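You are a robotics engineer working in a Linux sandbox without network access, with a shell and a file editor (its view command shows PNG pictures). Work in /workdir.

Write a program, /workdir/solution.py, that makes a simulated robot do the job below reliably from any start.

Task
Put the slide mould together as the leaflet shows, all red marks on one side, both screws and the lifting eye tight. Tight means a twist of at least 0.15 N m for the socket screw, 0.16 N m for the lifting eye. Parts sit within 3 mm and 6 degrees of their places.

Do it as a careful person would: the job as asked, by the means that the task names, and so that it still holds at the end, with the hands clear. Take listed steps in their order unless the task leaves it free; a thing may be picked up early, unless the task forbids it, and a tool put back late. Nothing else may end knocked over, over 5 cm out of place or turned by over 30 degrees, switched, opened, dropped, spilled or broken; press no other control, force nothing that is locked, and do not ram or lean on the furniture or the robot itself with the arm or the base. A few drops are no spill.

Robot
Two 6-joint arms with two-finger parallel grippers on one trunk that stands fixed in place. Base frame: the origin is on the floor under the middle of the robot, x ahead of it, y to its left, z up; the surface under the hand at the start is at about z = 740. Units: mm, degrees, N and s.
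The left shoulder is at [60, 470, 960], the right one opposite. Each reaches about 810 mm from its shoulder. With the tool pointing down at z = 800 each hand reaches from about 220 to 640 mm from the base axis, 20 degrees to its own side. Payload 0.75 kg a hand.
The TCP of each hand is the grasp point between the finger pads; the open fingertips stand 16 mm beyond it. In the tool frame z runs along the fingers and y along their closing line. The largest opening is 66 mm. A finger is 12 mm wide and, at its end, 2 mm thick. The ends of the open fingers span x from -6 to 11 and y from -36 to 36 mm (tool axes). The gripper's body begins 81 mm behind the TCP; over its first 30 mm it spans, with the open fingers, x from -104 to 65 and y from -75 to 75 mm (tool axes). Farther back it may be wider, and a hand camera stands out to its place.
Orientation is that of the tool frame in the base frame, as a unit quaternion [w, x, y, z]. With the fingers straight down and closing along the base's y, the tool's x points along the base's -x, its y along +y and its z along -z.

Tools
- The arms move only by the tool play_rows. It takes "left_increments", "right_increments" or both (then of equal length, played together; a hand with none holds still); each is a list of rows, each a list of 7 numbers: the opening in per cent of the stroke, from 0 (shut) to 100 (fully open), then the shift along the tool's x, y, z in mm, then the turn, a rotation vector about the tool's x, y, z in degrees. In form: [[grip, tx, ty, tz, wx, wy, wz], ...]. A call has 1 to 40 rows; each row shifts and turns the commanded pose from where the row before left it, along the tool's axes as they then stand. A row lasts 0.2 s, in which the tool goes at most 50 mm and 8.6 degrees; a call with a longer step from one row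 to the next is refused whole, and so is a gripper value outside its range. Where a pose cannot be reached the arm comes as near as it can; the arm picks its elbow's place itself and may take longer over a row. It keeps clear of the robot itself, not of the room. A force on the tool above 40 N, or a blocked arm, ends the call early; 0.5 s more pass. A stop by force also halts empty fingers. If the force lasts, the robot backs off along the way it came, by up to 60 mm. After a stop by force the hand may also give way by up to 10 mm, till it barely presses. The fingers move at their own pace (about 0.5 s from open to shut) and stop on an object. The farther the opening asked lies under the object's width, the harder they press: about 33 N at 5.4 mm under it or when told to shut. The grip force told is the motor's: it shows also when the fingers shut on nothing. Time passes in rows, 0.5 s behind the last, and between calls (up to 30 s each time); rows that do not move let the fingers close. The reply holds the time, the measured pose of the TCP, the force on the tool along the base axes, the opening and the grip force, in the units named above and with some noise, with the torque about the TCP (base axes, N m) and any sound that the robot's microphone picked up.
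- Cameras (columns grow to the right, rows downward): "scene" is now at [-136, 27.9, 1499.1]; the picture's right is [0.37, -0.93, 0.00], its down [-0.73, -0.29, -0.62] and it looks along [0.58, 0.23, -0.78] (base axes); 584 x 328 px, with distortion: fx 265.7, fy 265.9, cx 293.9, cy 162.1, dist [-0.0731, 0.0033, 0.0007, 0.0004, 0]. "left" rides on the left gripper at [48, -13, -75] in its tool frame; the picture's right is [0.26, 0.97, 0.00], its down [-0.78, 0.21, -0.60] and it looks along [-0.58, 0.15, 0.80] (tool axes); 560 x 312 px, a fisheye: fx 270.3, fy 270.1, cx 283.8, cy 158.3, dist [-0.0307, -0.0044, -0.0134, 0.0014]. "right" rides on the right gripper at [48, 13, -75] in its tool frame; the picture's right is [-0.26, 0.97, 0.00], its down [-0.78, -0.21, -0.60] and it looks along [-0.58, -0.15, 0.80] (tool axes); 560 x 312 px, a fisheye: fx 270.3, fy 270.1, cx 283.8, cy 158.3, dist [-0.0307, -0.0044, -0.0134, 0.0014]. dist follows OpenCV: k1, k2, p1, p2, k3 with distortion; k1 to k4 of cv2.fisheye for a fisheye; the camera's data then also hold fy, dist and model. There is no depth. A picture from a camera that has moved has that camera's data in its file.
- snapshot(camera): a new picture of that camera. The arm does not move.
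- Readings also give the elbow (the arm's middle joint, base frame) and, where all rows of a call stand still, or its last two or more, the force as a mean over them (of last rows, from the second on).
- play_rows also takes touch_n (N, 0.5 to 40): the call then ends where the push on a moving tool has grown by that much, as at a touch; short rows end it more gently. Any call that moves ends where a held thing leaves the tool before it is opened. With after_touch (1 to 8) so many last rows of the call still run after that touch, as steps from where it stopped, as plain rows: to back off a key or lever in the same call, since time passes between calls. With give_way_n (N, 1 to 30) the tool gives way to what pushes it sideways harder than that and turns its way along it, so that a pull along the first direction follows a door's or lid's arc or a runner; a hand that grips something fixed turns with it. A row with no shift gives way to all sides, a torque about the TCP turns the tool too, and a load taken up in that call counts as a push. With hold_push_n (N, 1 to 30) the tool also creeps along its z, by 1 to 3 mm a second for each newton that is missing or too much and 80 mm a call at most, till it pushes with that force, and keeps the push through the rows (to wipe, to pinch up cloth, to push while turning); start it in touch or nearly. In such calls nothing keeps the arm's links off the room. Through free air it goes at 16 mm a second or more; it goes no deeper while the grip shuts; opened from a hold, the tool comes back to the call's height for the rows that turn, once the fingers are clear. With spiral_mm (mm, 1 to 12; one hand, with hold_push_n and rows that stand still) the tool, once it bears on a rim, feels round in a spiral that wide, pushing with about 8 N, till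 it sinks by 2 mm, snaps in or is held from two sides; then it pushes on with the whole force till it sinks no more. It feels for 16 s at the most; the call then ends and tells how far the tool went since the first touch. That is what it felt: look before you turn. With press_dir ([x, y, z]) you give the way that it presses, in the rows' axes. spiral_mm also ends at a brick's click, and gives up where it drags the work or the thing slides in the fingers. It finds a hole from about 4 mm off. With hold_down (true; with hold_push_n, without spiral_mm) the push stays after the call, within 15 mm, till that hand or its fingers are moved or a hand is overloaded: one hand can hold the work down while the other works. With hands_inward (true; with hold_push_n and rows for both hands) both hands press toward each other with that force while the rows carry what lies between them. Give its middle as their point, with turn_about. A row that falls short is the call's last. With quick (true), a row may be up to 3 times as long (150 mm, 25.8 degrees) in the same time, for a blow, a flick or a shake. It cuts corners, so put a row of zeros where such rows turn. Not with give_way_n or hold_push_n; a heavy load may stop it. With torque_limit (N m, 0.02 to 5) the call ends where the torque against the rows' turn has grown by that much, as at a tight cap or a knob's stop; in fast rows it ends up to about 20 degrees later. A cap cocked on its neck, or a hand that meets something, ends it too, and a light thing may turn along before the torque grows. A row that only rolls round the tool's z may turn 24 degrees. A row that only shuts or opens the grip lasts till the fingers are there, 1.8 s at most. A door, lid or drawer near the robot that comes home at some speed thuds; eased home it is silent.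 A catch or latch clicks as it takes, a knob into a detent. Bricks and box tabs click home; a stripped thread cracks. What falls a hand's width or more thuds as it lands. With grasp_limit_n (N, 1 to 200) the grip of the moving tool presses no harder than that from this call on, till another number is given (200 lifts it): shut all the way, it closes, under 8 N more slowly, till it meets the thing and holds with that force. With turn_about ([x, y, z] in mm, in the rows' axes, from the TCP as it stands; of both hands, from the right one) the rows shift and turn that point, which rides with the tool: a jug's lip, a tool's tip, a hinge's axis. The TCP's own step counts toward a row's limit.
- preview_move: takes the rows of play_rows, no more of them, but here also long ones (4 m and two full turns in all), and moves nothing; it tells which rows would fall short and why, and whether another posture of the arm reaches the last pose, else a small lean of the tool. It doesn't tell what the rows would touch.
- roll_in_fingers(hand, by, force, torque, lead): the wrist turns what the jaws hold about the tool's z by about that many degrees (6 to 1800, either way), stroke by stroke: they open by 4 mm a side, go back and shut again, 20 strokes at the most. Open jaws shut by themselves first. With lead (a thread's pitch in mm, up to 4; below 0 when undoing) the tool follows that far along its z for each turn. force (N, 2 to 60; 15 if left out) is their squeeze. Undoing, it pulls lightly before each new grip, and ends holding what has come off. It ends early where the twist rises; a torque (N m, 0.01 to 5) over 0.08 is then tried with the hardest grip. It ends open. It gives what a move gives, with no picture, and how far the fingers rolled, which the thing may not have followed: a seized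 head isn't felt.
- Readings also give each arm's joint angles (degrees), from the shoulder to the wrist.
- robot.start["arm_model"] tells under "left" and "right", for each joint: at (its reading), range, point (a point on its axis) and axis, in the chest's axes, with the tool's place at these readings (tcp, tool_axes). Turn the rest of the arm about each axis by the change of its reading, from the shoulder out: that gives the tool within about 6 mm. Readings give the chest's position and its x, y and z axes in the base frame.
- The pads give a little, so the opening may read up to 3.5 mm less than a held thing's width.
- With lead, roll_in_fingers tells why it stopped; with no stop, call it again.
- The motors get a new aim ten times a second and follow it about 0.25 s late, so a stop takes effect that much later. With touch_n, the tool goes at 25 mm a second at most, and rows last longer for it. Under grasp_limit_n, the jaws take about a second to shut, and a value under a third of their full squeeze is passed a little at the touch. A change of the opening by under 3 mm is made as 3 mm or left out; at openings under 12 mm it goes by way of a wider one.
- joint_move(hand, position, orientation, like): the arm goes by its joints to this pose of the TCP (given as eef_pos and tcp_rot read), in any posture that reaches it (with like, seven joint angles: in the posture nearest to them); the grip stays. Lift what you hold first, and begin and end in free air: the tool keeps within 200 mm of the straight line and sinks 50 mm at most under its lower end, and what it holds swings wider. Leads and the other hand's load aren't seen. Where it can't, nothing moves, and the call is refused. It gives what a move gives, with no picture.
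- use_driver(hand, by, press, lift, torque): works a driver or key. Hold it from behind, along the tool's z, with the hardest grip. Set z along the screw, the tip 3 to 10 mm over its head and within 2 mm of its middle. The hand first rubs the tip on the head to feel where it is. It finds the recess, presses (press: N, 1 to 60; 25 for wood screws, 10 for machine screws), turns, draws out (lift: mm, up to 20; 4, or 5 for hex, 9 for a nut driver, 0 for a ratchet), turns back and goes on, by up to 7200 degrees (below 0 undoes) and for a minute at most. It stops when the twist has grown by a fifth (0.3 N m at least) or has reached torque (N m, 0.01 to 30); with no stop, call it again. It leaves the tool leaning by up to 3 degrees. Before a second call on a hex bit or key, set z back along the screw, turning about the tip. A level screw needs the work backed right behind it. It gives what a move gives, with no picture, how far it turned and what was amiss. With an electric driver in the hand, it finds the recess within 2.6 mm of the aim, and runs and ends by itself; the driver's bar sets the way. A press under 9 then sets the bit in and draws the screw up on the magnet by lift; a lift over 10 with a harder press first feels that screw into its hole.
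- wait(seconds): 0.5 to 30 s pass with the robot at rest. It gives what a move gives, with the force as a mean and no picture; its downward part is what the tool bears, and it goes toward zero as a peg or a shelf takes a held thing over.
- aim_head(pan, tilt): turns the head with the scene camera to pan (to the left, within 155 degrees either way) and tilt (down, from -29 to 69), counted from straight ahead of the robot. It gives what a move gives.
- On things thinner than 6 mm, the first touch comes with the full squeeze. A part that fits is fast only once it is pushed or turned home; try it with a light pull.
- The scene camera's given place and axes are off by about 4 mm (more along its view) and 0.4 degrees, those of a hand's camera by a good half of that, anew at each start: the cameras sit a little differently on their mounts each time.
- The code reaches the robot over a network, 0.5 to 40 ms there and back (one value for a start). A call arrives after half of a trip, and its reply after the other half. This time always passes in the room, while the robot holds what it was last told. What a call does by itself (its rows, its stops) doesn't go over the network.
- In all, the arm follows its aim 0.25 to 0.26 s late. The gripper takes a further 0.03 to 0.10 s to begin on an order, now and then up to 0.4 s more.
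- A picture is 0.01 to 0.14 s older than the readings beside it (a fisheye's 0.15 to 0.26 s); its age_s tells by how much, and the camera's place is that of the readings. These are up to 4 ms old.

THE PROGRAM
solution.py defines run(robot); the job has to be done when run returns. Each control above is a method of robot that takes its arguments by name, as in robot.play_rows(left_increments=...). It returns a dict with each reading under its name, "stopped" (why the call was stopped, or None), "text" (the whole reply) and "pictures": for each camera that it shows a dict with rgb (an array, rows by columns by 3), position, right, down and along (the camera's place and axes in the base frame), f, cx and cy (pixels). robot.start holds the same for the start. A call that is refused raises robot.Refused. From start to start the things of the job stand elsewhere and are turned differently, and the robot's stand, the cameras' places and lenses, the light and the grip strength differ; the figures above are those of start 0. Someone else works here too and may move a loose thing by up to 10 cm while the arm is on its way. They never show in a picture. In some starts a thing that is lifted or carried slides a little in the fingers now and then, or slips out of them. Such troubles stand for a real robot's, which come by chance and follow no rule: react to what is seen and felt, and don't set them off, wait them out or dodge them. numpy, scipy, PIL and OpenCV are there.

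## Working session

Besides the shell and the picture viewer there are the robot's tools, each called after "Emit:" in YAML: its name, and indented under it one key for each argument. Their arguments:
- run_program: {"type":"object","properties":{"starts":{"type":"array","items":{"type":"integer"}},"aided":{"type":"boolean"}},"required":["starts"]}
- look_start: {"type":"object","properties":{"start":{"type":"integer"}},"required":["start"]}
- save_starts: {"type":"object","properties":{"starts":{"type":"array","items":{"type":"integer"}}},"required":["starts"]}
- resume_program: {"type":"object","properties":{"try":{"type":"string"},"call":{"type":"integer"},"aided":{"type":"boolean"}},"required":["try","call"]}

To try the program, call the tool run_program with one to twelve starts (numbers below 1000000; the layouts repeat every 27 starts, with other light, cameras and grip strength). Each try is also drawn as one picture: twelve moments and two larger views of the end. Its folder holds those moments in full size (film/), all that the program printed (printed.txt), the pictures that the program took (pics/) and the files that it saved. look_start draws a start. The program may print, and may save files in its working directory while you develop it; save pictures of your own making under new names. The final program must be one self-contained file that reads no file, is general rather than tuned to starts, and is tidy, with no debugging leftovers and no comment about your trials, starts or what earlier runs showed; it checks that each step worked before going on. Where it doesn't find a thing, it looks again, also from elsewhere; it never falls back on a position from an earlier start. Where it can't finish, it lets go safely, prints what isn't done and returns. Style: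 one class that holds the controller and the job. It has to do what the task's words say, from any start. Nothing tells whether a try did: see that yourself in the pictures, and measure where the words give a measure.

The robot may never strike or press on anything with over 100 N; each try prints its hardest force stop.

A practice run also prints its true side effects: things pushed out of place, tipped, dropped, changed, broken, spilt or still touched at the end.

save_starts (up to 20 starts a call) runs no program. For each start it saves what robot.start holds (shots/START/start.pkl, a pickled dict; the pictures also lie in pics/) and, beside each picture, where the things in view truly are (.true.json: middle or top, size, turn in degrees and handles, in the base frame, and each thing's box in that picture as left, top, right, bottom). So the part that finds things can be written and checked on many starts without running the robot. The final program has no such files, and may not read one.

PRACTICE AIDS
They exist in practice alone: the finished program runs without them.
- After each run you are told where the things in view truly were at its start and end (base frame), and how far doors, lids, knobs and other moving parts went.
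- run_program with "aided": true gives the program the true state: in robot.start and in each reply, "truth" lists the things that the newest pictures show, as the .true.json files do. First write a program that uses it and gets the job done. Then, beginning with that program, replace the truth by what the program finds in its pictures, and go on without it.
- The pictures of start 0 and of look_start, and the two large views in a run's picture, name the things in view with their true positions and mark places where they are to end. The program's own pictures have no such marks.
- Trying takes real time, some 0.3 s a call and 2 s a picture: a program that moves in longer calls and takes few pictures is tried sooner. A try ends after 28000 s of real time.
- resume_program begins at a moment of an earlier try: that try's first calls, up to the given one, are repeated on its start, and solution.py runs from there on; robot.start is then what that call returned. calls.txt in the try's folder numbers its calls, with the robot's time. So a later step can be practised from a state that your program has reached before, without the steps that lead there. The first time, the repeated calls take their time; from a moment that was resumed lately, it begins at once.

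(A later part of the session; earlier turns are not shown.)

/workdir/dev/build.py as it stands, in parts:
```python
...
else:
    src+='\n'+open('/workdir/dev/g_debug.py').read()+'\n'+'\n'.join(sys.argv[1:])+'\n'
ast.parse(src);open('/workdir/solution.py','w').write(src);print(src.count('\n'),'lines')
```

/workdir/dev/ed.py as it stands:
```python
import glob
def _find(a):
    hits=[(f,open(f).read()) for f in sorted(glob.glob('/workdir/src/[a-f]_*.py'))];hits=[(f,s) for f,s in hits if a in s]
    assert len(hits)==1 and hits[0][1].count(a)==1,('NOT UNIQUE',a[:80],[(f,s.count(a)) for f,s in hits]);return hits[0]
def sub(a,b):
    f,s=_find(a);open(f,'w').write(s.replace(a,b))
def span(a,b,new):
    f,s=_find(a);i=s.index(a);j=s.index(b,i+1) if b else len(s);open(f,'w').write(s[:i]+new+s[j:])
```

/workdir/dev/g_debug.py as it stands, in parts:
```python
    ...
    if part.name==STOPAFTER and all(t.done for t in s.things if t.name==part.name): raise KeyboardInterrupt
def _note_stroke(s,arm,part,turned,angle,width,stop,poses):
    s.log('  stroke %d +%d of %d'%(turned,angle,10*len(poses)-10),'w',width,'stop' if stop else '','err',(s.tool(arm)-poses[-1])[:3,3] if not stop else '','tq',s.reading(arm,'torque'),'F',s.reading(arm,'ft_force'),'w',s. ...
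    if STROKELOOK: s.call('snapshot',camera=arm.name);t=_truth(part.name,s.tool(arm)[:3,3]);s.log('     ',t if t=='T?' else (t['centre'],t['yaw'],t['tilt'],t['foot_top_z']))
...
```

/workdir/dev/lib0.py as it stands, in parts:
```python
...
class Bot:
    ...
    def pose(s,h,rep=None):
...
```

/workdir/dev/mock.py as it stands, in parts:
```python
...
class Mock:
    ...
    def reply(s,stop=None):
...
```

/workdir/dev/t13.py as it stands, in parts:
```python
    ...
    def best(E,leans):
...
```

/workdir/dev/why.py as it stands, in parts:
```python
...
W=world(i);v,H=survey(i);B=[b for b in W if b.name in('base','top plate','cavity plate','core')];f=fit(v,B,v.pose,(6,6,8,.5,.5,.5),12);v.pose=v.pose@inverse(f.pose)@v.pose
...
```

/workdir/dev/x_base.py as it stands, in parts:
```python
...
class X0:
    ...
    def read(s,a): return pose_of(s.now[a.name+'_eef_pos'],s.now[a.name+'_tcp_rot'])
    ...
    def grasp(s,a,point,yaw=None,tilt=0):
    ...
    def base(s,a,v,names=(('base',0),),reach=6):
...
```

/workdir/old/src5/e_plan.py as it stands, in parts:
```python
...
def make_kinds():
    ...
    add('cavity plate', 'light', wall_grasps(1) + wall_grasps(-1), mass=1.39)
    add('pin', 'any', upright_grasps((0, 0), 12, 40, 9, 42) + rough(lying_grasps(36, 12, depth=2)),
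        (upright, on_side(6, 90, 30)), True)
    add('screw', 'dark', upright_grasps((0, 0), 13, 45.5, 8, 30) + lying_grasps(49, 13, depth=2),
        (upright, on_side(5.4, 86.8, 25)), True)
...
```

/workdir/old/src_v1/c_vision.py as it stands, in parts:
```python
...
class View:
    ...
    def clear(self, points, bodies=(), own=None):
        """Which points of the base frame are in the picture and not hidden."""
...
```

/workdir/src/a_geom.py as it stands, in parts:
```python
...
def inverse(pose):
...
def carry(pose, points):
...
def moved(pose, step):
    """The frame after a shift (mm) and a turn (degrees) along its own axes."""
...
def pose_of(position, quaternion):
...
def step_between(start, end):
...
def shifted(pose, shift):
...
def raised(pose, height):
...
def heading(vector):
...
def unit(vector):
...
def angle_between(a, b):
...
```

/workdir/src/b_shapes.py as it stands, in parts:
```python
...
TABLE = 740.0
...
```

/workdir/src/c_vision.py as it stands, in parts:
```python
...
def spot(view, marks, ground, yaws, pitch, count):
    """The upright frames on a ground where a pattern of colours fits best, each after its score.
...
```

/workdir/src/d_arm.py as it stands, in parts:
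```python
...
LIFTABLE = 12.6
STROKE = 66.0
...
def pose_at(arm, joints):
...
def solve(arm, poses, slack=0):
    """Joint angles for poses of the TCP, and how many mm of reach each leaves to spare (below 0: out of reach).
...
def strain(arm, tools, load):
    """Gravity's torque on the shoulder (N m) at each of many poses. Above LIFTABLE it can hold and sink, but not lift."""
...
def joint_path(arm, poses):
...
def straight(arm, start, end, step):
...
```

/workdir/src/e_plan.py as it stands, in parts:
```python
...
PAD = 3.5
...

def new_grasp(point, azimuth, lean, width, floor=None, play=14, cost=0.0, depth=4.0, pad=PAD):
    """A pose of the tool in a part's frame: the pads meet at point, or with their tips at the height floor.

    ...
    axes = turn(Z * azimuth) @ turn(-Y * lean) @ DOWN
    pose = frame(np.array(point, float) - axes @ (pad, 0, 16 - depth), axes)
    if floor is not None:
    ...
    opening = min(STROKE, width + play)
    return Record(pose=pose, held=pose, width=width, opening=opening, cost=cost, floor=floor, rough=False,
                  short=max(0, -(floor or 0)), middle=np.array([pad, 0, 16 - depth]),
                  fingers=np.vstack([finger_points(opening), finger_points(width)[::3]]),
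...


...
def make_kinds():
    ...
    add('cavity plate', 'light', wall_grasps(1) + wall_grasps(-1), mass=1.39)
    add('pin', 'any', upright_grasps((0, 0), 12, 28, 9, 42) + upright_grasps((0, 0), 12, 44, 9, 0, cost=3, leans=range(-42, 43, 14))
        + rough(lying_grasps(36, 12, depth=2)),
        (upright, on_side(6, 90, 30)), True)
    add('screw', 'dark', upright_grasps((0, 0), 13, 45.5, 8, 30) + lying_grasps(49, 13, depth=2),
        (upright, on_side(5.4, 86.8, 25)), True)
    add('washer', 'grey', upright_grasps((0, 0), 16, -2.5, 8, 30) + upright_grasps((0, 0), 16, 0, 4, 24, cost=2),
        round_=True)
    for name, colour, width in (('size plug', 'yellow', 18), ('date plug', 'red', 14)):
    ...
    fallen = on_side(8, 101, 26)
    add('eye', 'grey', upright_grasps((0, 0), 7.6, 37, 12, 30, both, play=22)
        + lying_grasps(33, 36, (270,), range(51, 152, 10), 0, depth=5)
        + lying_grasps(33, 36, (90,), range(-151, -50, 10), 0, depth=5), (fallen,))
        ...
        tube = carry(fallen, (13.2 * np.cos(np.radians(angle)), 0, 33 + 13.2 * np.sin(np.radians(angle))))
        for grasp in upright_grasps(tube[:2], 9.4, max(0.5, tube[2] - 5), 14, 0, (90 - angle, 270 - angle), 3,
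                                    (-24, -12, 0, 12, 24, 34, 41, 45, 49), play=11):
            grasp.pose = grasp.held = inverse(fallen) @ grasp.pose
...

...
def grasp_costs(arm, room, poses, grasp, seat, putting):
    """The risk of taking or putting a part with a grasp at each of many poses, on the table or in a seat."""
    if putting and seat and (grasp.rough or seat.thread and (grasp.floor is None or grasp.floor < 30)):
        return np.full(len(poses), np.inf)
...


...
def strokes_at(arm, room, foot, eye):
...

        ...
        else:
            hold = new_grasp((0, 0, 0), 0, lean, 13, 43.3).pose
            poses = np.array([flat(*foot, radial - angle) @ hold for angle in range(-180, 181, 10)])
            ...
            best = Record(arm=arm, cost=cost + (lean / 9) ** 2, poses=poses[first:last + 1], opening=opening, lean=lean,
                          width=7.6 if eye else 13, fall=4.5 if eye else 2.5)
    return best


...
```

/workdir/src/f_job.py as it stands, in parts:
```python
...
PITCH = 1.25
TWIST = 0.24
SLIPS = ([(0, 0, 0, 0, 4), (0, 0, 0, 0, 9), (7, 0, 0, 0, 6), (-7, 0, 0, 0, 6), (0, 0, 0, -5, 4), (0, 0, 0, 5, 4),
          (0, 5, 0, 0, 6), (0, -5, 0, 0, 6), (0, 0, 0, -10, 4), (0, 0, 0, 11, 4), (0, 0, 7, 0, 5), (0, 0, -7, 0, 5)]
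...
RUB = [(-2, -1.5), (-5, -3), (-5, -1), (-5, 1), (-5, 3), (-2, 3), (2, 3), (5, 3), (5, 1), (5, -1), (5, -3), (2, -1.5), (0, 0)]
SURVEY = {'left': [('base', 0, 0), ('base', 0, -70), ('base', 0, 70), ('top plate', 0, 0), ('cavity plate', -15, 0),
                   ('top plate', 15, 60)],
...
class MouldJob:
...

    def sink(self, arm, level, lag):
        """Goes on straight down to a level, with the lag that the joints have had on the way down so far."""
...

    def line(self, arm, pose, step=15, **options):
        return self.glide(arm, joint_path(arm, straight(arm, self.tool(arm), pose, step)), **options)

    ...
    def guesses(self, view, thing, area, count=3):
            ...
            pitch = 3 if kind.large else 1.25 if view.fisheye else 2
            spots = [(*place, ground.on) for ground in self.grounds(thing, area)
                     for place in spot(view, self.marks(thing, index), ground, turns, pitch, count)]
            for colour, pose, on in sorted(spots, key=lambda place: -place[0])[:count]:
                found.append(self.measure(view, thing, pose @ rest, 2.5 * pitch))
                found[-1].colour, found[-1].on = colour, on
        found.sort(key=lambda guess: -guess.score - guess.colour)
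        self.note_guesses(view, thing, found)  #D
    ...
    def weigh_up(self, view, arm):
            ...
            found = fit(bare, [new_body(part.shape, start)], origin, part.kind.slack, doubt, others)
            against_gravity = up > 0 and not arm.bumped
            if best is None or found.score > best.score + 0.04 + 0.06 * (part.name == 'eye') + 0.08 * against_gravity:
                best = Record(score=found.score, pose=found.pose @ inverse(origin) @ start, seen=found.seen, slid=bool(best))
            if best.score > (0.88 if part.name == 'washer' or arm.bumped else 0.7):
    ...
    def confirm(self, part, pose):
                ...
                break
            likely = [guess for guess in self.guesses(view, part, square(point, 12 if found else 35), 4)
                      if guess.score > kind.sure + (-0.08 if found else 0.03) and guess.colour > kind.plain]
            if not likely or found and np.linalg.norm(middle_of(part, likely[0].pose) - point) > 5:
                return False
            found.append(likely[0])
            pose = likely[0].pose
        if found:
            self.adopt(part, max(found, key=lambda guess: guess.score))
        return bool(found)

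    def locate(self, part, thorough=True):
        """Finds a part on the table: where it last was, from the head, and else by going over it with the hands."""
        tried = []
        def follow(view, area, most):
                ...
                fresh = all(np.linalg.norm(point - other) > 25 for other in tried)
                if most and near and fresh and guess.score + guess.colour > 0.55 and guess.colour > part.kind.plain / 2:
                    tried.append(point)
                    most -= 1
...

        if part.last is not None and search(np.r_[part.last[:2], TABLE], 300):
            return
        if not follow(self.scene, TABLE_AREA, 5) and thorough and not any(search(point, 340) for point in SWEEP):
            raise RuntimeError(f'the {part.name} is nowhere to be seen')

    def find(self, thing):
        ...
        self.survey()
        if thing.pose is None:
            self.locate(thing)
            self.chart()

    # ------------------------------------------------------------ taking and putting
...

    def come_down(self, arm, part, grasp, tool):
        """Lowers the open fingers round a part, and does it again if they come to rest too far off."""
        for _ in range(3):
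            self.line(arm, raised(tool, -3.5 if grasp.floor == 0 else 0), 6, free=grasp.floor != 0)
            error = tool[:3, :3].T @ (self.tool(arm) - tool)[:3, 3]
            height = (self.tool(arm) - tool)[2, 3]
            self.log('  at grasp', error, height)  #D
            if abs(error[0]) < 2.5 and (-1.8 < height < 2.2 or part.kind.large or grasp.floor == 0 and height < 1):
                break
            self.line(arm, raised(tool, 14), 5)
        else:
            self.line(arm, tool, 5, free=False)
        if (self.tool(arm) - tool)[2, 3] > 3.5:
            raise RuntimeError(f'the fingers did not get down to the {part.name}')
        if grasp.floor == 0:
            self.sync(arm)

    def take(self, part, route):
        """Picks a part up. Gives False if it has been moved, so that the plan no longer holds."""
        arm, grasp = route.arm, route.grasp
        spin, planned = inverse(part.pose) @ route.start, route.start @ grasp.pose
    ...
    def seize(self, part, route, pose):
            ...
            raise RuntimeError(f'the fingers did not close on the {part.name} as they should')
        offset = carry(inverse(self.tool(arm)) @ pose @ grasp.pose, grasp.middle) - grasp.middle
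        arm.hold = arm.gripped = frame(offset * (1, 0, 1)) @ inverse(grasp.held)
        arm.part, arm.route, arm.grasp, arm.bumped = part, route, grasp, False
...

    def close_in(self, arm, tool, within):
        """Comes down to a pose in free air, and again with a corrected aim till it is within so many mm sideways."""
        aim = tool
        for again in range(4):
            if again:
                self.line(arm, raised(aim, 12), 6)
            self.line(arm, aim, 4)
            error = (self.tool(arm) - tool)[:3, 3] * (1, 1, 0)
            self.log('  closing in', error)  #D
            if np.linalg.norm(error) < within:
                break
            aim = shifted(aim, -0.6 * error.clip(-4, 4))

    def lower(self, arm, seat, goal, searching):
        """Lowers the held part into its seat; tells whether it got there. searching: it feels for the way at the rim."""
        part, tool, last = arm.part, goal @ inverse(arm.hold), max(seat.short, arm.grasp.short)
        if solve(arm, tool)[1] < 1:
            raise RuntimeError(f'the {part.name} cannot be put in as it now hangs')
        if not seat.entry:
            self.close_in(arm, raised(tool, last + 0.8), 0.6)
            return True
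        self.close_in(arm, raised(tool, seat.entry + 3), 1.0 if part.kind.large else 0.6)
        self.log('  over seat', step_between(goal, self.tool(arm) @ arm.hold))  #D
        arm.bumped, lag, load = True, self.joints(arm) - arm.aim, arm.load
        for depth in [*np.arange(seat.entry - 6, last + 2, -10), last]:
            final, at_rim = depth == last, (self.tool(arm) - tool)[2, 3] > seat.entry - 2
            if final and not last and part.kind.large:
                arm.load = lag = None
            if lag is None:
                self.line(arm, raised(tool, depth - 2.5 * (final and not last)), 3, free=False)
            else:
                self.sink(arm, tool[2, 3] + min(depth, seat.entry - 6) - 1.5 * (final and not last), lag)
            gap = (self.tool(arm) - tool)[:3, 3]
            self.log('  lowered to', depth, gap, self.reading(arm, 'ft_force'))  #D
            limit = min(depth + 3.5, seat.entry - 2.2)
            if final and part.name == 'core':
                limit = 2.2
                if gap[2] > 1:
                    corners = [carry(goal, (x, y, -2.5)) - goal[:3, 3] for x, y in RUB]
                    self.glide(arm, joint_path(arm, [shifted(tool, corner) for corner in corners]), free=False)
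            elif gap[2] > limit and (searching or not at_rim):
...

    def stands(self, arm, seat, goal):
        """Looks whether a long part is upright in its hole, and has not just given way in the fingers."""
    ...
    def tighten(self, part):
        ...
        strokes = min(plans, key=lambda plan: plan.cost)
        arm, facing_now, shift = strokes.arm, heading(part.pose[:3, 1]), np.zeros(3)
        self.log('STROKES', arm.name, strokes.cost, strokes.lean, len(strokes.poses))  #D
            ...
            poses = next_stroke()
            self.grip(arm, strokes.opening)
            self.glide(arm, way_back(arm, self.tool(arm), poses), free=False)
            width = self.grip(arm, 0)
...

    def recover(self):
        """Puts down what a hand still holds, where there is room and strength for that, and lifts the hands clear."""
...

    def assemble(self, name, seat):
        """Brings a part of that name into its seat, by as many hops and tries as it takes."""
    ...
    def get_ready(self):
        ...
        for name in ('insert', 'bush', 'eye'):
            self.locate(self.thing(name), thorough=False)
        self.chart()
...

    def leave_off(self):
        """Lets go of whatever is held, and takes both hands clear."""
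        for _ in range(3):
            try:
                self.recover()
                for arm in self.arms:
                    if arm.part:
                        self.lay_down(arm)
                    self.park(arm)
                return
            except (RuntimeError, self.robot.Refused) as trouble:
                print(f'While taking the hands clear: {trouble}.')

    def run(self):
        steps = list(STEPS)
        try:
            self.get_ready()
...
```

```bash
cd /workdir; rm -rf old/src6; cp -r src old/src6; cat > /tmp/e6.py <<'E'
exec(open('/workdir/dev/ed.py').read())
# ---- grasps
sub("def new_grasp(point, azimuth, lean, width, floor=None, play=14, cost=0.0, depth=4.0, pad=PAD):",
    "def new_grasp(point, azimuth, lean, width, floor=None, play=14, cost=0.0, depth=4.0, resting=False, firm=False):")
sub("""    held is the tool's pose once the part hangs in the fingers.\"\"\"""",
    """    resting: the tips stand on what the part lies on. firm: a thread can be started with it.
    held is the tool's pose once the part hangs in the fingers.\"\"\"""")
sub("axes @ (pad, 0, 16 - depth), axes)","axes @ (PAD, 0, 16 - depth), axes)")
sub("""cost=cost, floor=floor, rough=False,
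                  short=max(0, -(floor or 0)), middle=np.array([pad, 0, 16 - depth]),""",
    """cost=cost, resting=resting, firm=firm, rough=False,
                  short=max(0, -(floor or 0)), middle=np.array([PAD, 0, 16 - depth]),""")
span("    add('pin', 'any'","    add('screw'","""    add('pin', 'any', upright_grasps((0, 0), 12, 40, 9, 42) + rough(lying_grasps(36, 12, depth=2)),
        (upright, on_side(6, 90, 30)), True)
""")
sub("upright_grasps((0, 0), 13, 45.5, 8, 30) +","upright_grasps((0, 0), 13, 45.5, 8, 30, firm=True) +")
sub("upright_grasps((0, 0), 16, 0, 4, 24, cost=2),\n        round_=True)","upright_grasps((0, 0), 16, 0, 4, 24, cost=2, resting=True),\n        round_=True)")
sub("""    add('eye', 'grey', upright_grasps((0, 0), 7.6, 37, 12, 30, both, play=22)
""","""    add('eye', 'grey', upright_grasps((0, 0), 20, 11, 8, 24, both, play=10, resting=True, firm=True)
        + upright_grasps((0, 0), 7.6, 37, 12, 30, both, 9, play=22, firm=True)
""")
sub("""max(0.5, tube[2] - 5), 14, 0, (90 - angle, 270 - angle), 3,
                                    (-24, -12, 0, 12, 24, 34, 41, 45, 49), play=11):""",
"""max(0.5, tube[2] - 5), 14, 0, (90 - angle, 270 - angle), 3,
                                    (-24, -12, 0, 12, 24, 34, 41, 45, 49), play=11, resting=tube[2] < 6):""")
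sub("seat.thread and (grasp.floor is None or grasp.floor < 30)):","seat.thread and not grasp.firm):")
sub("hold = new_grasp((0, 0, 0), 0, lean, 13, 43.3).pose","hold = new_grasp((0, 0, 0), 0, lean, 13, 42.2).pose")
sub("width=7.6 if eye else 13, fall=4.5 if eye else 2.5)","width=7.6 if eye else 13, fall=4.5 * eye)")
# ---- in-hand fits
sub("""            against_gravity = up > 0 and not arm.bumped
            if best is None or found.score > best.score + 0.04 + 0.06 * (part.name == 'eye') + 0.08 * against_gravity:
""","""            margin = 0.04 + 0.06 * (part.name == 'eye') + 0.08 * (up > 0 and not arm.bumped)
            if best is None or found.score > best.score + margin and sum(found.seen) > min(25, 0.75 * sum(best.seen)):
""")
# ---- coming down
span("    def come_down","    def take(","""    def come_down(self, arm, part, grasp, tool):
        \"\"\"Lowers the open fingers round a part, and does it again if they come to rest too far off. Gives their pose.\"\"\"
        for again in range(3):
            if again:
                self.line(arm, raised(self.tool(arm), 14), 5, free=False)
            self.line(arm, raised(tool, -3.5 * grasp.resting), 6, free=not grasp.resting)
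            if grasp.resting and (self.tool(arm) - tool)[2, 3] < -1.5:
                self.sink(arm, tool[2, 3] - 7)
            error = (self.tool(arm) - tool)[:3, 3]
            self.log('  at grasp', error)  #D
            level = part.kind.large or (error[2] < 5.5 if grasp.resting else -1.8 < error[2] < 2.2)
            if level and abs(error @ unit(tool[:3, 0] * (1, 1, 0))) < 2.5:
                break
        if error[2] > (5.5 if grasp.resting else 3.5):
            raise RuntimeError(f'the fingers did not get down to the {part.name}')
        if grasp.resting:
            self.sync(arm)
            self.sink(arm, self.tool(arm)[2, 3] - 2)

""")
sub(""" and does it again if they come to rest too far off. Gives their pose.""",""" and does it again if they come to rest too far off.""")
span("    def sink(","    def line(","""    def sink(self, arm, level, lag=None):
        \"\"\"Goes on straight down to a level, with the lag that the joints have had on the way down, or have now.\"\"\"
        start, lag = self.tool(arm), self.joints(arm) - arm.aim if lag is None else lag
        self.play(arm, joint_path(arm, straight(arm, start, raised(start, level - start[2, 3]), 3)) - arm.zeros - lag)

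""")
sub("""        offset = carry(inverse(self.tool(arm)) @ pose @ grasp.pose, grasp.middle) - grasp.middle
""","""        meant = raised(pose @ grasp.pose, (self.tool(arm) - pose @ grasp.pose)[2, 3] * grasp.resting)
        offset = carry(inverse(self.tool(arm)) @ meant, grasp.middle) - grasp.middle
""")
# ---- closing in and lowering
span("    def close_in","    def stands(","""    def close_in(self, arm, tool, within):
        \"\"\"Comes down to a pose in free air, and again with a corrected aim till it is within so many mm sideways.

        Every joint takes a run-up, so that its friction acts the same way each time.\"\"\"
        end, top = joint_path(arm, [tool, raised(tool, 9)])
        way = np.linspace(-1, 0, 5)[:, None] * np.where(end < top, -1, 1) * np.maximum(np.abs(end - top), RUN_UP)
        self.glide(arm, np.vstack([joint_path(arm, straight(arm, self.tool(arm), pose_at(arm, end + way[0]), 8)), end + way[1:]]))
        self.log('  closing in', (self.tool(arm) - tool)[:3, 3])  #D
        for _ in range(3 if strain(arm, tool, arm.load) < LIFTABLE - 0.3 else 0):
            if np.linalg.norm((self.tool(arm) - tool)[:2, 3]) < within:
                break
            aim = arm.aim + (end - arm.zeros - self.joints(arm)).clip(-1, 1)
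            self.glide(arm, end + way[2::-2], free=False)
            self.play(arm, aim + way)
            self.log('  closing in', (self.tool(arm) - tool)[:3, 3])  #D

    def bear_down(self, arm, tool):
        \"\"\"Goes down to a pose at which a heavy part rests, so that the arm no longer carries it.\"\"\"
        load, arm.load = arm.load, None
        try:
            self.line(arm, raised(tool, -2.5), 3, free=False)
        finally:
            arm.load = load if arm.part else None

    def rock_in(self, arm, goal, tool):
        \"\"\"Lowers the core, and shifts it about till both of its tabs drop into their notches. Tells whether they did.\"\"\"
        self.bear_down(arm, tool)
        for shift in ROCKING:
            gap = (self.tool(arm) - tool)[2, 3]
            self.log('  lowered to', 0, (self.tool(arm) - tool)[:3, 3], self.reading(arm, 'ft_force'))  #D
            if gap < 2.2:
                break
            aside = shifted(tool, goal[:3, :3] @ shift)
            self.sync(arm)
            self.line(arm, raised(aside, gap + 1), 2.5, free=False)
            self.bear_down(arm, aside)
        return (self.tool(arm) - tool)[2, 3] < 2.2

    def lower(self, arm, seat, goal, searching):
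        \"\"\"Lowers the held part into its seat; tells whether it got there. searching: it feels for the way at the rim.\"\"\"
        part, tool, last = arm.part, goal @ inverse(arm.hold), max(seat.short, arm.grasp.short)
        if solve(arm, tool)[1] < 1:
            raise RuntimeError(f'the {part.name} cannot be put in as it now hangs')
        if not seat.entry:
            self.close_in(arm, raised(tool, last + 1.3), 0.6)
            self.sink(arm, tool[2, 3] + arm.grasp.short - 1.5)
            return True
        self.close_in(arm, raised(tool, seat.entry + 3), 1.2 if part.kind.large else 0.7)
        self.log('  over seat', step_between(goal, self.tool(arm) @ arm.hold))  #D
        arm.bumped, lag = True, self.joints(arm) - arm.aim
        if part.name == 'core':
            return self.rock_in(arm, goal, tool)
        for depth in [*np.arange(seat.entry - 7, last + 2, -10), last]:
            at_rim = (self.tool(arm) - tool)[2, 3] > seat.entry - 2
            if not depth and part.kind.large:
                self.bear_down(arm, tool)
            elif lag is None:
                self.line(arm, raised(tool, depth or -2.5), 3, free=False)
            else:
                self.sink(arm, tool[2, 3] + min(depth or -2, seat.entry - 7 * (not last) - 5 * bool(last)), lag)
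            self.log('  lowered to', depth, (self.tool(arm) - tool)[:3, 3], self.reading(arm, 'ft_force'))  #D
            limit = min(depth + min(3.5, 0.4 * seat.entry), seat.entry - 2.2)
            if (self.tool(arm) - tool)[2, 3] > limit and (searching or not at_rim):
                self.seek(arm, 8)
                lag = None
            gap = (self.tool(arm) - tool)[:3, 3]
            self.log('  then', gap)  #D
            if gap[2] > limit or np.hypot(*gap[:2]) > 6:
                return part.name.endswith('plate') and gap[2] < seat.entry - 9
            if gap[2] < last + 1:
                break
            tool = shifted(tool, gap * (1, 1, 0))
        return part.name not in ('pin', 'screw', 'eye') or self.stands(arm, seat, goal)

""")
sub("self.sink(arm, tool[2, 3] + min(depth or -2, seat.entry - 7 * (not last) - 5 * bool(last)), lag)","self.sink(arm, tool[2, 3] + min(depth or -2, seat.entry - 6), lag)")
span("RUB = [","SURVEY =","""ROCKING = [(ahead, aside, 0) for aside in (0, 1.5, -1.5, 3, -3) for ahead in (3.5, -3.5)]
RUN_UP = np.array([0.45, 0.7, 0.7, 0.9, 0.9, 0.9])
""")
# ---- tightening
span("        arm, facing_now, shift = strokes.arm","        self.grip(arm, strokes.opening)\n        self.rise(arm, 45)","""        arm, facing_now, shift, sag = strokes.arm, heading(part.pose[:3, 1]), np.zeros(3), 0.0
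        self.log('STROKES', arm.name, strokes.cost, strokes.lean, len(strokes.poses))  #D

        def next_stroke():
            poses = [shifted(pose, shift + Z * max(0, strokes.fall - part.turned / 360 * PITCH)) for pose in strokes.poses]
            askew = [abs((heading(pose[:3, 1]) - facing_now + 90) % 180 - 90) * eye for pose in poses[:-4]]
            return poses[next((index for index, angle in enumerate(askew) if angle < 5.5), int(np.argmin(askew))):]

        def drawn_from(pose):
            \"\"\"How far the shut fingers are from a pose, along their closing line and in height.\"\"\"
            error, across = (self.tool(arm) - pose)[:3, 3], unit(pose[:3, 1] * (1, 1, 0))
            return (error @ across * across + error * Z).clip(-3, 3)

        arm.opening = strokes.opening + 6
        self.travel(arm, raised(next_stroke()[0], 40))
        if not self.track(self.look(arm), self.base, widely=False):
            self.keep_up_with(self.look(arm), arm, self.base)
            raise RuntimeError('the base has been moved')
        shift = (carry(self.base.pose, seat.place[:3, 3]) - foot) * (1, 1, 0)
        self.line(arm, next_stroke()[0], 6, free=False)
        full, stops = 360 * seat.thread / PITCH, []
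        for _ in range(int(2 * full / (10 * len(strokes.poses))) + 8):
            poses = next_stroke()
            aims = [raised(pose, -sag) for pose in poses]
            self.grip(arm, strokes.opening)
            self.glide(arm, way_back(arm, self.tool(arm), aims), free=False)
            width = self.grip(arm, 0)
            if not -4 < width - strokes.width < 4:
                raise RuntimeError(f'the fingers lost the {part.name} while turning it')
            start, errors = self.joints(arm), [drawn_from(poses[0])]
            twist = np.interp(part.turned - full, (300, 750), TWISTS[part.name])
            stop = self.glide(arm, joint_path(arm, aims[1:]), free=False, torque_limit=float(twist))
            angle = sweep_of(arm, start, self.joints(arm))
            part.turned += angle
            facing_now = heading(self.tool(arm)[:3, 1])
            error = np.mean(errors + [drawn_from(poses[-1])] * (not stop), 0)
            shift, sag = shift + 0.7 * error * (1, 1, 0), np.clip(sag + 0.6 * error[2], -3, 4)
            self.note_stroke(arm, part, part.turned, angle, width, stop, poses, twist, error, shift, sag)  #D
            stops.append(bool(stop) and 'left the tool' not in stop and angle < (15 if eye else 60))
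            if stops[-1] and sum(stops[-3:]) > 1 and (part.turned > 0.7 * full or sum(stops[-4:]) == 4):
                break
        else:
            raise RuntimeError(f'the {part.name} does not get tight')
""")
sub("TWIST = 0.24\n","TWISTS = {'screw': (0.21, 0.16), 'eye': (0.24, 0.2)}\n")
s=open('/workdir/dev/g_debug.py').read()
s=s.replace("def _note_stroke(s,arm,part,turned,angle,width,stop,poses):","def _note_stroke(s,arm,part,turned,angle,width,stop,poses,twist,error,shift,sag):")
s=s.replace("""'err',(s.tool(arm)-poses[-1])[:3,3] if not stop else '','tq',s.reading(arm,'torque'),'F',s.reading(arm,'ft_force'),""","""'lim',twist,'err',error,'shift',shift[:2],'sag',sag,'tq',s.reading(arm,'torque')[2],""")
open('/workdir/dev/g_debug.py','w').write(s)
E
python3 /tmp/e6.py; grep -n "floor" src/f_job.py src/e_plan.py | cut -c1-150
```

```text
src/f_job.py:319:            floor, points = other.pose[2, 3] + other.kind.deck, carry(other.pose, other.kind.points)
src/f_job.py:323:                          if body is not other and carry(body.pose, body.kind.crown)[2] > floor + 1]
src/f_job.py:324:                grounds.append(new_ground((low[0], high[0], low[1], high[1]), others, floor, other.on or other,
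src/e_plan.py:28:def new_grasp(point, azimuth, lean, width, floor=None, play=14, cost=0.0, depth=4.0, resting=False, firm=False):
src/e_plan.py:29:    """A pose of the tool in a part's frame: the pads meet at point, or with their tips at the height floor.
src/e_plan.py:36:    if floor is not None:
src/e_plan.py:37:        pose = raised(pose, floor - carry(pose, TIPS)[:, 2].min())
src/e_plan.py:40:                  short=max(0, -(floor or 0)), middle=np.array([PAD, 0, 16 - depth]),
src/e_plan.py:45:def upright_grasps(point, width, floor, scale, most, azimuths=(0,), cost=0.0, leans=None, **options):
src/e_plan.py:47:    return [new_grasp((*point, 0), azimuth, lean, width, floor, cost=cost + (lean / scale) ** 2, **options)
```

```bash
cd /workdir; cat > /tmp/e7.py <<'E'
exec(open('/workdir/dev/ed.py').read())
sub("angle < (15 if eye else 60))","angle < (35 if eye else 60))")
sub("part.turned > 0.7 * full or","part.turned > 0.8 * full or")
span("    def recover(self)","    def assemble(","""    def put_aside(self, arm):
        \"\"\"Puts the held part on the table, where there is room and strength for that.\"\"\"
        kind, room = arm.part.kind, self.room()
        if headroom(room.near, self.tool(arm) @ arm.hold, kind.points) < 15:
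            self.rise(arm, 20)
        tool, out = self.tool(arm), distance_from(arm.root[:3, 3])
        least = out(tool[None, :3, 3])[0] - 30 if strain(arm, tool, arm.load) > LIFTABLE + 0.3 else 0
        stations = table_stations(kind, room, kind.rests, [distance_from(tool[:3, 3])])
        if carry(arm.route.start, kind.points)[:, 2].min() < TABLE + 2 and kind.large:
            stations.append(new_station([arm.route.start], cost=4))
        offers = [(cost + station.cost, pose) for station in stations if out(station.poses[:1, :3, 3])[0] > least
                  for cost, pose in zip(grasp_costs(arm, room, station.poses, arm.grasp, None, True), station.poses)]
        cost, pose = min(offers, key=lambda offer: offer[0], default=(np.inf, None))
        if np.isfinite(cost):
            self.set_down(arm, pose)

    def recover(self):
        \"\"\"After a mishap, empties the hands if that can be done well, and lifts them clear.\"\"\"
        for arm in self.arms:
            if arm.part:
                arm.load = load_of(arm.part.kind, arm.hold)
                self.check_grip(arm)
                self.put_aside(arm)
            elif not arm.parked and clearance(arm, self.room(), self.tool(arm)[None], bulk(arm))[0] < 45:
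                self.grip(arm, max(arm.opening, min(STROKE, self.reading(arm, 'opening') + 6)))
                self.rise(arm, 50)

""")
span("    def leave_off(self)","    def run(self)","""    def leave_off(self):
        \"\"\"Lets go of whatever is held, and takes both hands clear.\"\"\"
        for attempt in range(4):
            try:
                for arm in self.arms:
                    if arm.part and attempt:
                        self.lay_down(arm)
                self.recover()
                if not any(arm.part for arm in self.arms):
                    for arm in self.arms:
                        self.park(arm)
                    return
            except (RuntimeError, self.robot.Refused) as trouble:
                print(f'While taking the hands clear: {trouble}.')

""")
# finding
sub("""            spots = [(*place, ground.on) for ground in self.grounds(thing, area)
                     for place in spot(view, self.marks(thing, index), ground, turns, pitch, count)]
            for colour, pose, on in sorted(spots, key=lambda place: -place[0])[:count]:
                found.append(self.measure(view, thing, pose @ rest, 2.5 * pitch))
                found[-1].colour, found[-1].on = colour, on
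""","""            for ground in self.grounds(thing, area):
                for colour, pose in spot(view, self.marks(thing, index), ground, turns, pitch, 2 if ground.on else count):
                    found.append(self.measure(view, thing, pose @ rest, 2.5 * pitch))
                    found[-1].colour, found[-1].on = colour, ground.on
""")
sub("""                if most and near and fresh and guess.score + guess.colour > 0.55 and guess.colour > part.kind.plain / 2:
""","""                likely = guess.score > max(0.55 - guess.colour, 0.28 * (view.fisheye or bool(guess.on)))
                if most and near and fresh and likely and guess.colour > part.kind.plain / 2:
""")
sub("square(point, 12 if found else 35), 4)","square(point, 20 if found else 35), 4)")
sub("""likely[0].pose) - point) > 5:
                return False
            found.append(likely[0])
            pose = likely[0].pose
        if found:
            self.adopt(part, max(found, key=lambda guess: guess.score))
""","""likely[0].pose) - point) > 12:
                return False
            found.append((likely[0].score - angle_between(view.pose[:3, 3] - point, Z) / 150, likely[0]))
            pose = likely[0].pose
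        if found:
            self.adopt(part, max(found, key=lambda pair: pair[0])[1])
""")
sub("    def locate(self, part, thorough=True):\n        \"\"\"Finds a part on the table: where it last was, from the head, and else by going over it with the hands.\"\"\"",
    "    def locate(self, part):\n        \"\"\"Looks for a part where it last was, from the head, and else all over the table. Tells whether it is found.\"\"\"")
sub("""        if part.last is not None and search(np.r_[part.last[:2], TABLE], 300):
            return
        if not follow(self.scene, TABLE_AREA, 5) and thorough and not any(search(point, 340) for point in SWEEP):
            raise RuntimeError(f'the {part.name} is nowhere to be seen')
""","""        return (part.last is not None and search(np.r_[part.last[:2], TABLE], 300) or follow(self.scene, TABLE_AREA, 5)
                or any(search(point, 340) for point in SWEEP))
""")
sub("""        if thing.pose is None:
            self.locate(thing)
            self.chart()
""","""        if thing.pose is None and not self.locate(thing):
            raise RuntimeError(f'the {thing.name} is nowhere to be seen')
        self.chart()
""")
sub("self.locate(self.thing(name), thorough=False)","self.locate(self.thing(name))")
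E
python3 /tmp/e7.py; cat dev/p4.py dev/map.py dev/why.py | cut -c1-220; (python3 dev/mock.py 12 "MAXTROUBLE=8" 2>&1 | tail -15 | cut -c1-400)
```

```text
import os
exec(open('dev/lib.py').read())
arms=[new_arm('left',1),new_arm('right',-1)]
def world(i):
    T=TRUTH[i];W={}
    for k in ('base','top plate','cavity plate','core','insert','bush'): W[k]=[flat(*T[k][0]['centre'][:2],TABLE,T[k][0]['yaw'])]
    W['eye']=[flat(*T['eye'][0]['centre'][:2],TABLE,T['eye'][0]['yaw'])@KINDS['eye'].rests[0]]
    K=tpose(T['size plug'][0])@flat(-25,50,-22);W['rack']=[K]
    for n,p in RACKED: W.setdefault(n,[]).append(K@frame(p))
    return [Record(name=k,shape=SHAPES[k],kind=KINDS[k],pose=P,done=False) for k,L in W.items() for P in L]
maps=[]
for i in map(int,sys.argv[1:] or range(27)):
    W=world(i);v,H=survey(i);B=[b for b in W if b.name in('base','top plate','cavity plate','core')];f=fit(v,B,v.pose,(6,6,8,.5,.5,.5),12);v.pose=v.pose@inverse(f.pose)@v.pose
    wide,strange=table_map(v,W);wall=back_wall(wide);base=W[0];s='%2d '%i;t=time.time()
    for name,seat in STEPS:
        part=next(b for b in W if b.name==name and not b.done);kind=KINDS[name];s+=' |'+name[:2];on=None
        if os.environ.get('ONLY') and name[:2] not in os.environ['ONLY'].split(): part.pose=base.pose@seat.place;part.done=True;s=s[:-4];continue
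        for hop in range(6):
            room=new_room([b for b in W if b is not part],wall,strange)
            if not maps or maps[-1][0]!=i: maps.append((i,room))
            goal=base.pose@seat.place
            R=[]
            for sp in (30,10):
                st=[new_station(spins_of(part.pose,sp//2) if kind.round else [part.pose],on)]+stations_for(kind,part.pose,arms,room,sp)
                if name=='eye': st+=[new_station([P],EYE_STAND) for P in spins_of(base.pose@EYE_STAND.place)]
                st.append(new_station(spins_of(goal,sp//2) if seat.spins else [goal],seat))
                R+=[r for r in best_routes(kind,arms,room,st) if (r.grasp.short>0)==(name=='washer' and hop==0)]
                if any(r.cost<45 for r in R): break
                s+=' *'
            r=min(R,key=lambda r:r.cost,default=None)
            if r and os.environ.get('V'): s+=str(r.end[:2,3].round())
            if r is None: s+=' NONE';part.pose=goal;break
            s+=' %s%d'%(r.arm.name[0].upper(),angle_between((r.start@r.grasp.pose)[:3,2],-Z))+('(%d)'%r.cost if hop==0 else '');part.pose=r.end;on=r.seat
            if kind.mass>.5:
                a=r.arm;a.part,a.grasp,a.hold=part,r.grasp,inverse(r.grasp.held);a.load=load_of(kind,a.hold);T=r.start@r.grasp.pose;sh=best_slide(a,room,T);s+='[%.1f'%strain(a,T,a.load)+('>%.1f]'%strain(a,shifted(T,sh),a
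            if r.seat is seat: break
        part.done=True
    print(s,'%ds'%(time.time()-t),flush=True)
# map.py layout name : free-space picture at that step, with the stations
src=open('/workdir/dev/why.py').read().split('out=[]')[0].replace(";out=[]","");exec(src.rstrip(';'))
tops=heights_of([b for b in W if b is not p],wall)
im=np.zeros(room.free.shape+(3,),np.uint8);im[...,1]=np.clip(room.free*3,0,200);im[room.free==0]=(60,60,60);im[strange]=(0,120,160);im[tops>TABLE+1]=(200,200,200);im[wall>0]=(160,80,0)
im[cells_of(carry(p.pose,p.kind.rim))]=(0,0,255)
for s in stations_for(p.kind,p.pose,arms,room,30): im[cells_of(s.poses[0][:3,3])]=(255,255,0)
im=cv2.resize(im[::-1,::-1][50:400,80:650],None,fx=1.6,fy=1.6,interpolation=cv2.INTER_NEAREST)
for a in arms:
    c=(int((850-a.root[1,3])/2-80)*16//10,int((900-60)/2-50)*16//10);cv2.circle(im,c,int(510*.8),(255,0,255))
cv2.imwrite('v/map.png',im)
# why.py layout name : why each grasp of a part at its start place fails
src=open('/workdir/dev/p4.py').read().split('maps=[]')[0];exec(src)
i,name=int(sys.argv[1]),sys.argv[2]
W=world(i);v,H=survey(i);B=[b for b in W if b.name in('base','top plate','cavity plate','core')];f=fit(v,B,v.pose,(6,6,8,.5,.5,.5),12);v.pose=v.pose@inverse(f.pose)@v.pose
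wide,strange=table_map(v,W);wall=back_wall(wide);base=W[0]
for n,seat in STEPS:
    p=next(b for b in W if b.name==n and not b.done)
    if n==name: break
    p.pose=base.pose@seat.place;p.done=True
room=new_room([b for b in W if b is not p],wall,strange);out=[]
for a in arms:
  for k,g in enumerate(p.kind.grasps):
    for P in (spins_of(p.pose) if p.kind.round else [p.pose]):
        T=(P@g.pose)[None];j,sp=solve(a,T)
        if T[0,2,2]>-.4 or sp[0]<-25: continue
        out.append((grasp_costs(a,room,P[None],g,None,False)[0],a.name[0],k,int(angle_between(T[0,:3,2],-Z)),'spare %d/%d'%(sp[0],solve(a,raised_all(T,45))[1][0]),'post %.1f'%posture_costs(a,T)[0],'sunk %.1f'%-headroom(r
out=[o for o in out if o[4].split()[1][:2]!='-1']
for o in sorted(out,key=lambda o:(o[0],o[5]=='post inf',-int(o[8].split()[1])))[:int(sys.argv[3]) if len(sys.argv)>3 else 6]: print('%.1f'%o[0],*o[1:])
im=np.clip((room.near-TABLE)*3,0,255).astype(np.uint8);im=cv2.cvtColor(im,cv2.COLOR_GRAY2BGR);c=cells_of(carry(p.pose,p.kind.points));im[c]=(0,0,255)
cv2.imwrite(f'v/why{i}.png',im[::-1,::-1][:380,100:650])
t=446 cpu=28 done=3 228:the fingers did not close on the pin as they should; 240:the fingers did not close on the pin as they should; 252:the fingers did not close on the pin as they should; 265:the fingers did not close on the pin as they should; 278:the fingers did not close on the pin as they should; 291:the fingers did not close on the pin as they should; 304:the fingers did not close on the p
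```

```bash
cd /workdir; cat dev/mock.py | cut -c1-260; ls -t mock* /tmp/mock* 2>/dev/null | head
```

```text
# crude kinematic stand-in for the robot, to catch Python errors:  python3 dev/mock.py layout [settings]
import sys,os,subprocess,pickle,time
lay=int(sys.argv[1]);os.chdir('/workdir')
import glob
for f in sorted(glob.glob('src/[a-f]_*.py'))+['dev/g_debug.py']: exec(compile(open(f).read(),os.path.abspath(f),'exec'))
for a in sys.argv[2:]: exec(a)
TR=pickle.load(open('dev/truth.pkl','rb'));T={NAMES.get(k,k):v for k,v in TR[lay].items()}
ST=pickle.load(open('shots/0/start.pkl','rb'));CAM={k:{a:b for a,b in v.items() if a!='rgb'} for k,v in ST['pictures'].items()}
W=[Record(name=k,pose=flat(*T[k][0]['centre'][:2],TABLE,T[k][0]['yaw'])@KINDS[k].rests[0]) for k in ('base','top plate','cavity plate','core','insert','bush','eye')]
t=T['size plug'][0];K=flat(*t['centre'][:2],762,t['yaw'])@flat(-25,50,-22);W+=[Record(name='rack',pose=K)]+[Record(name=n,pose=K@frame(p)) for n,p in RACKED]
COL={'base':(70,70,72),'rack':(200,150,100),'core':(210,170,40),'size plug':(230,200,30),'date plug':(220,90,40),'bush':(60,60,62),'screw':(40,40,42),'eye':(120,120,122),'pin':(140,140,142)}
def render(data,bodies):
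    v=Record(data=data,fisheye=data['model']=='fisheye');P=frame(data['position'],np.array([data['right'],data['down'],data['along']]).T);S=2
    H,Wd=(312,560) if v.fisheye else (328,584);im=np.zeros((H*S,Wd*S,3),np.uint8);im[:]=(165,125,85);items=[]
    def poly(pts,col):
        pts=np.vstack([np.linspace(a,b,6,endpoint=False) for a,b in zip(pts,np.roll(pts,-1,0))]);c=carry(inverse(P),pts)
        if (c[:,2]>3).sum()>2 and (v.fisheye or (c[:,2]>3).all()): cv2.fillPoly(im,[(((project(v,c[c[:,2]>3])+.5)*S-.5)*16).astype(np.int32)],col,cv2.LINE_AA,4)
    for name,sh,pose in sorted(bodies,key=lambda b:(b[0]=='f',carry(b[2],b[1].solids[0].points)[:,2].max())):
        eye=carry(inverse(pose),P[:3,3]);col=np.array((25,25,25) if name=='f' else COL.get(name,(185,185,187)))
        for so in sorted(sh.solids,key=lambda so:-np.linalg.norm(so.points.mean(0)-eye)):
            for pl in so.planes:
                if pl[:3]@eye+pl[3]<=0: continue
                q=so.points[np.abs(so.points@pl[:3]+pl[3])<.05]
                if len(q)<3: continue
                a=unit(np.cross(pl[:3],[.3,.5,.8]));q=q[cv2.convexHull(np.c_[q@a,q@np.cross(pl[:3],a)].astype(np.float32),returnPoints=False)[:,0]]
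                poly(carry(pose,q),(col*(.7+.3*(pose[:3,:3]@pl[:3])[2])).tolist())
        if name in('base','top plate','cavity plate'):
            h={'base':25,'top plate':12,'cavity plate':26}[name];poly(carry(pose,lifted(box(-80,-40.2,-57.8,-50.1),h)),(200,30,30))
            for x,y,r in [(*p,6.4) for p in PIN_HOLES]+[(*p,4.1) for p in SCREW_HOLES]: poly(carry(pose,lifted(circle(x,y,r),h)),(15,15,15))
        if name=='insert':
            for x,r in ((-49,9.2),(-20,3.1),(18,7.2),(52,3.1)): poly(carry(pose,lifted(circle(x,0,r),9)),(90,70,50))
        if name=='washer': poly(carry(pose,lifted(circle(0,0,4.3),1.6)),(60,50,40))
    return cv2.resize(im,(Wd,H),interpolation=cv2.INTER_AREA)
class Mock:
    class Refused(Exception): pass
    def __init__(s):
        s.P={'left':frame((350,49,992),DOWN),'right':frame((423,-322,1033),DOWN)};s.op={'left':66.,'right':66.};s.held={};s.t=0;s.twist={};s.A={'left':new_arm('left',1),'right':new_arm('right',-1)};s.start=s.reply()
    def reply(s,stop=None):
        r=dict(time_s=s.t,stopped=stop,text='taken',pictures={})
        for h,P in s.P.items():
            r.update({h+'_eef_pos':P[:3,3].tolist(),h+'_tcp_rot':np.roll(Rotation.from_matrix(P[:3,:3]).as_quat(),1).tolist(),h+'_opening':s.op[h],h+'_ft_force':[0.,0,0],h+'_torque':[0.,0,0],h+'_joint angles':np.insert(solve(s.A[h],P)[0],2,0)})
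        return r
    def wait(s,seconds): s.t+=seconds;return s.reply()
    def aim_head(s,**k): return s.reply()
    def preview_move(s,**k): return dict(text='taken',stopped=None)
    def joint_move(s,hand,position,orientation,like): s.P[hand]=pose_of(position,orientation);return s.reply()
    def snapshot(s,camera):
        d=dict(CAM[camera]);B=[(w.name,SHAPES[w.name],w.pose) for w in W]
        if camera=='scene': P=frame((-130,5,1495),turn(Z*5)@turn(Y*55)@np.array([[0,0,1],[-1,0,0],[0,-1,0.]]))
        else:
            P=s.P[camera]@inverse(pose_of(ST[camera+'_eef_pos'],ST[camera+'_tcp_rot']))@frame(d['position'],np.array([d['right'],d['down'],d['along']]).T);B.append(('f',finger_shape(s.op[camera]),s.P[camera]))
        d.update(position=P[:3,3],right=P[:3,0],down=P[:3,1],along=P[:3,2]);d['rgb']=render(d,B)
        tr=[dict(name=w.name,centre=carry(w.pose,(0,0,26) if w.name=='eye' else KINDS[w.name].middle).round(),yaw=yaw_of(w.pose),tilt=angle_between(w.pose[:3,2],Z),foot_top_z=[round(w.pose[2,3]),0]) for w in W]
        return dict(stopped=None,text='taken',pictures={camera:d},truth=tr)
    def play_rows(s,left_increments=None,right_increments=None,torque_limit=None,**k):
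        h='left' if left_increments else 'right';rows=left_increments or right_increments;assert len(rows)<=40
        for r in rows:
            assert np.linalg.norm(r[1:4])<=50 and np.linalg.norm(r[4:])<=8.6 and 0<=r[0]<=100,r
            s.P[h]=moved(s.P[h],np.array(r[1:],float));s.t+=.2;op=r[0]*.66
            if solve(s.A[h],s.P[h])[1]<0: print('unreachable',len(DBG.calls),solve(s.A[h],s.P[h]))
            if op==0 and h not in s.held and s.op[h]>0:
                c=carry(s.P[h],(3.5,0,12));C=[(np.linalg.norm(carry(w.pose@g.pose,(3.5,0,12))-c)+angle_between((w.pose@g.pose)[:3,2],s.P[h][:3,2])/10*(not KINDS[w.name].round),i,g.width) for i,w in enumerate(W) for g in KINDS[w.name].grasps]
                d,i,wd=min(C)
                if d<9 and len(rows)==3: s.held[h]=(W[i],inverse(s.P[h])@W[i].pose);s.op[h]=wd-1
            if op>0 and h in s.held:
                w=s.held.pop(h)[0]
                for n,se in STEPS+[('eye',EYE_STAND)]:
                    Q=W[0].pose@se.place
                    if n==w.name and np.linalg.norm((Q-w.pose)[:2,3])<6: w.pose=flat(*Q[:3,3],yaw_of(w.pose if se.spins else Q))
                if id(w) in s.twist: w.pose=flat(*w.pose[:2,3],TABLE+(62 if w.name=='eye' else 24)-min(s.twist[id(w)]/360*1.25,10 if w.name=='eye' else 4.4),yaw_of(w.pose))
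            if h in s.held:
                w,H=s.held[h];w.pose=s.P[h]@H
                if torque_limit:
                    s.twist[id(w)]=s.twist.get(id(w),0)+r[6]
                    if s.twist[id(w)]>(2700 if w.name=='eye' else 1270): return s.reply('torque')
            else: s.op[h]=op
        s.t+=.5;return s.reply()
os.makedirs('/tmp/mock%d'%lay,exist_ok=True);os.chdir('/tmp/mock%d'%lay);os.system('rm -rf dbg');STROKELOOK=False
run(Mock())
/tmp/mock12:
log.pkl
out.txt
dbg

/tmp/mock0:
log.pkl
out.txt
dbg
```

```bash
cd /workdir; awk '$1>=205 && $1<=230' /tmp/mock12/out.txt | cut -c1-170
```

```text
205   shut 11 of 12
209   hold pin 0.95 [60] [ 0.02 -0.14  0.55 -0.22  0.64  0.  ] tilt 0.6 dT [-2.4 -0.7] yaw 0 tilt 0 foot 50(49)
215   set down [ -0.05  -0.1  -15.28]
218 ROUTE t=314 pin left grasp 7 cost 7.0 lean 0->0 [330.   5. 740.] -> [390. 257. 745.] seat
222   track pin 0.72 [72] [0.36 1.79 0.   0.   0.   0.  ] dT [-4.4  0.1] yaw 0 tilt 0 foot -15(0)
225   track pin 0.60 [78] [ 0.04 -0.18  0.    0.    0.    0.  ] dT [-4.2  0.1] yaw 0 tilt 0 foot -15(0)
226   at grasp [-0.01  0.06 -0.04]
227   shut 0.00 of 12
228 TROUBLE the fingers did not close on the pin as they should
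```

```bash
cd /workdir; python3 - <<'E'
s=open('dev/mock.py').read()
s=s.replace("s.start=s.reply()","s.C=dict(s.P);s.start=s.reply()")
s=s.replace("s.P[hand]=pose_of(position,orientation);return","s.C[hand]=s.P[hand]=pose_of(position,orientation);return")
s=s.replace("s.P[h]=moved(s.P[h],np.array(r[1:],float));s.t+=.2;op=r[0]*.66","""s.P[h]=s.C[h]=moved(s.C[h],np.array(r[1:],float));s.t+=.2;op=r[0]*.66
            low=carry(s.P[h],TIPS)[:,2].min()-TABLE
            for w in W:
                if w.name in('base','top plate') and (np.abs(carry(inverse(w.pose),s.P[h][:3,3])[:2])<(115,60)).all() and not(h in s.held and s.held[h][0] is w): low=min(low,carry(s.P[h],TIPS)[:,2].min()-w.pose[2,3]-KINDS[w.name].deck)
            if h in s.held:
                w,H=s.held[h];Q=s.P[h]@H;low=min(low,carry(Q,KINDS[w.name].points)[:,2].min()-TABLE+.3*KINDS[w.name].large)
                for n,se in STEPS+[('eye',EYE_STAND)]:
                    G=W[0].pose@se.place
                    if n==w.name and np.linalg.norm((Q-G)[:2,3])<6 and id(w) not in s.twist: low=min(low,(Q-G)[2,3])
            s.P[h]=raised(s.P[h],max(0,-low))""")
s=s.replace("(2700 if w.name=='eye' else 1270): return s.reply('torque')","(1500 if w.name=='eye' else 1400): s.C[h]=s.P[h];return s.reply('torque')")
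open('dev/mock.py','w').write(s)
E
(python3 dev/mock.py 12 "MAXTROUBLE=8" > /tmp/mock.out 2>&1 &) ; ONLY="bu ey" V=1 python3 dev/p4.py 8 17 2>&1 | cut -c1-250; python3 dev/why.py 17 bush 5 | cut -c1-200; python3 dev/map.py 17 bush
```

```text
 8  |ey * *[272. -82.] R49(66)[416. 194.] L40[405. 324.] L6 |bu[345.  35.] R42(36)[416. 194.] L0 36s
17  |ey[352.  18.] R0(26)[416. 130.] L40[543. 103.] L12 |bu * * NONE 13s
inf l 17 42 spare 5/15 post 5.0 sunk 12.9 low 14.0 body -54 [ 37  68  42   7  29 -10]
inf l 3 42 spare 6/17 post 6.9 sunk 6.2 low 14.0 body -55 [  41   67   43  -19   30 -153]
inf l 2 48 spare 15/29 post 5.5 sunk 14.9 low 14.0 body -68 [  41   65   51  -33   19 -139]
inf l 2 48 spare 8/21 post 5.6 sunk 25.3 low 14.0 body -68 [ 33  67  47  43  27 124]
inf l 2 48 spare 18/32 post 8.3 sunk 14.9 low 14.0 body -68 [ 37  64  53  15  15 162]
```

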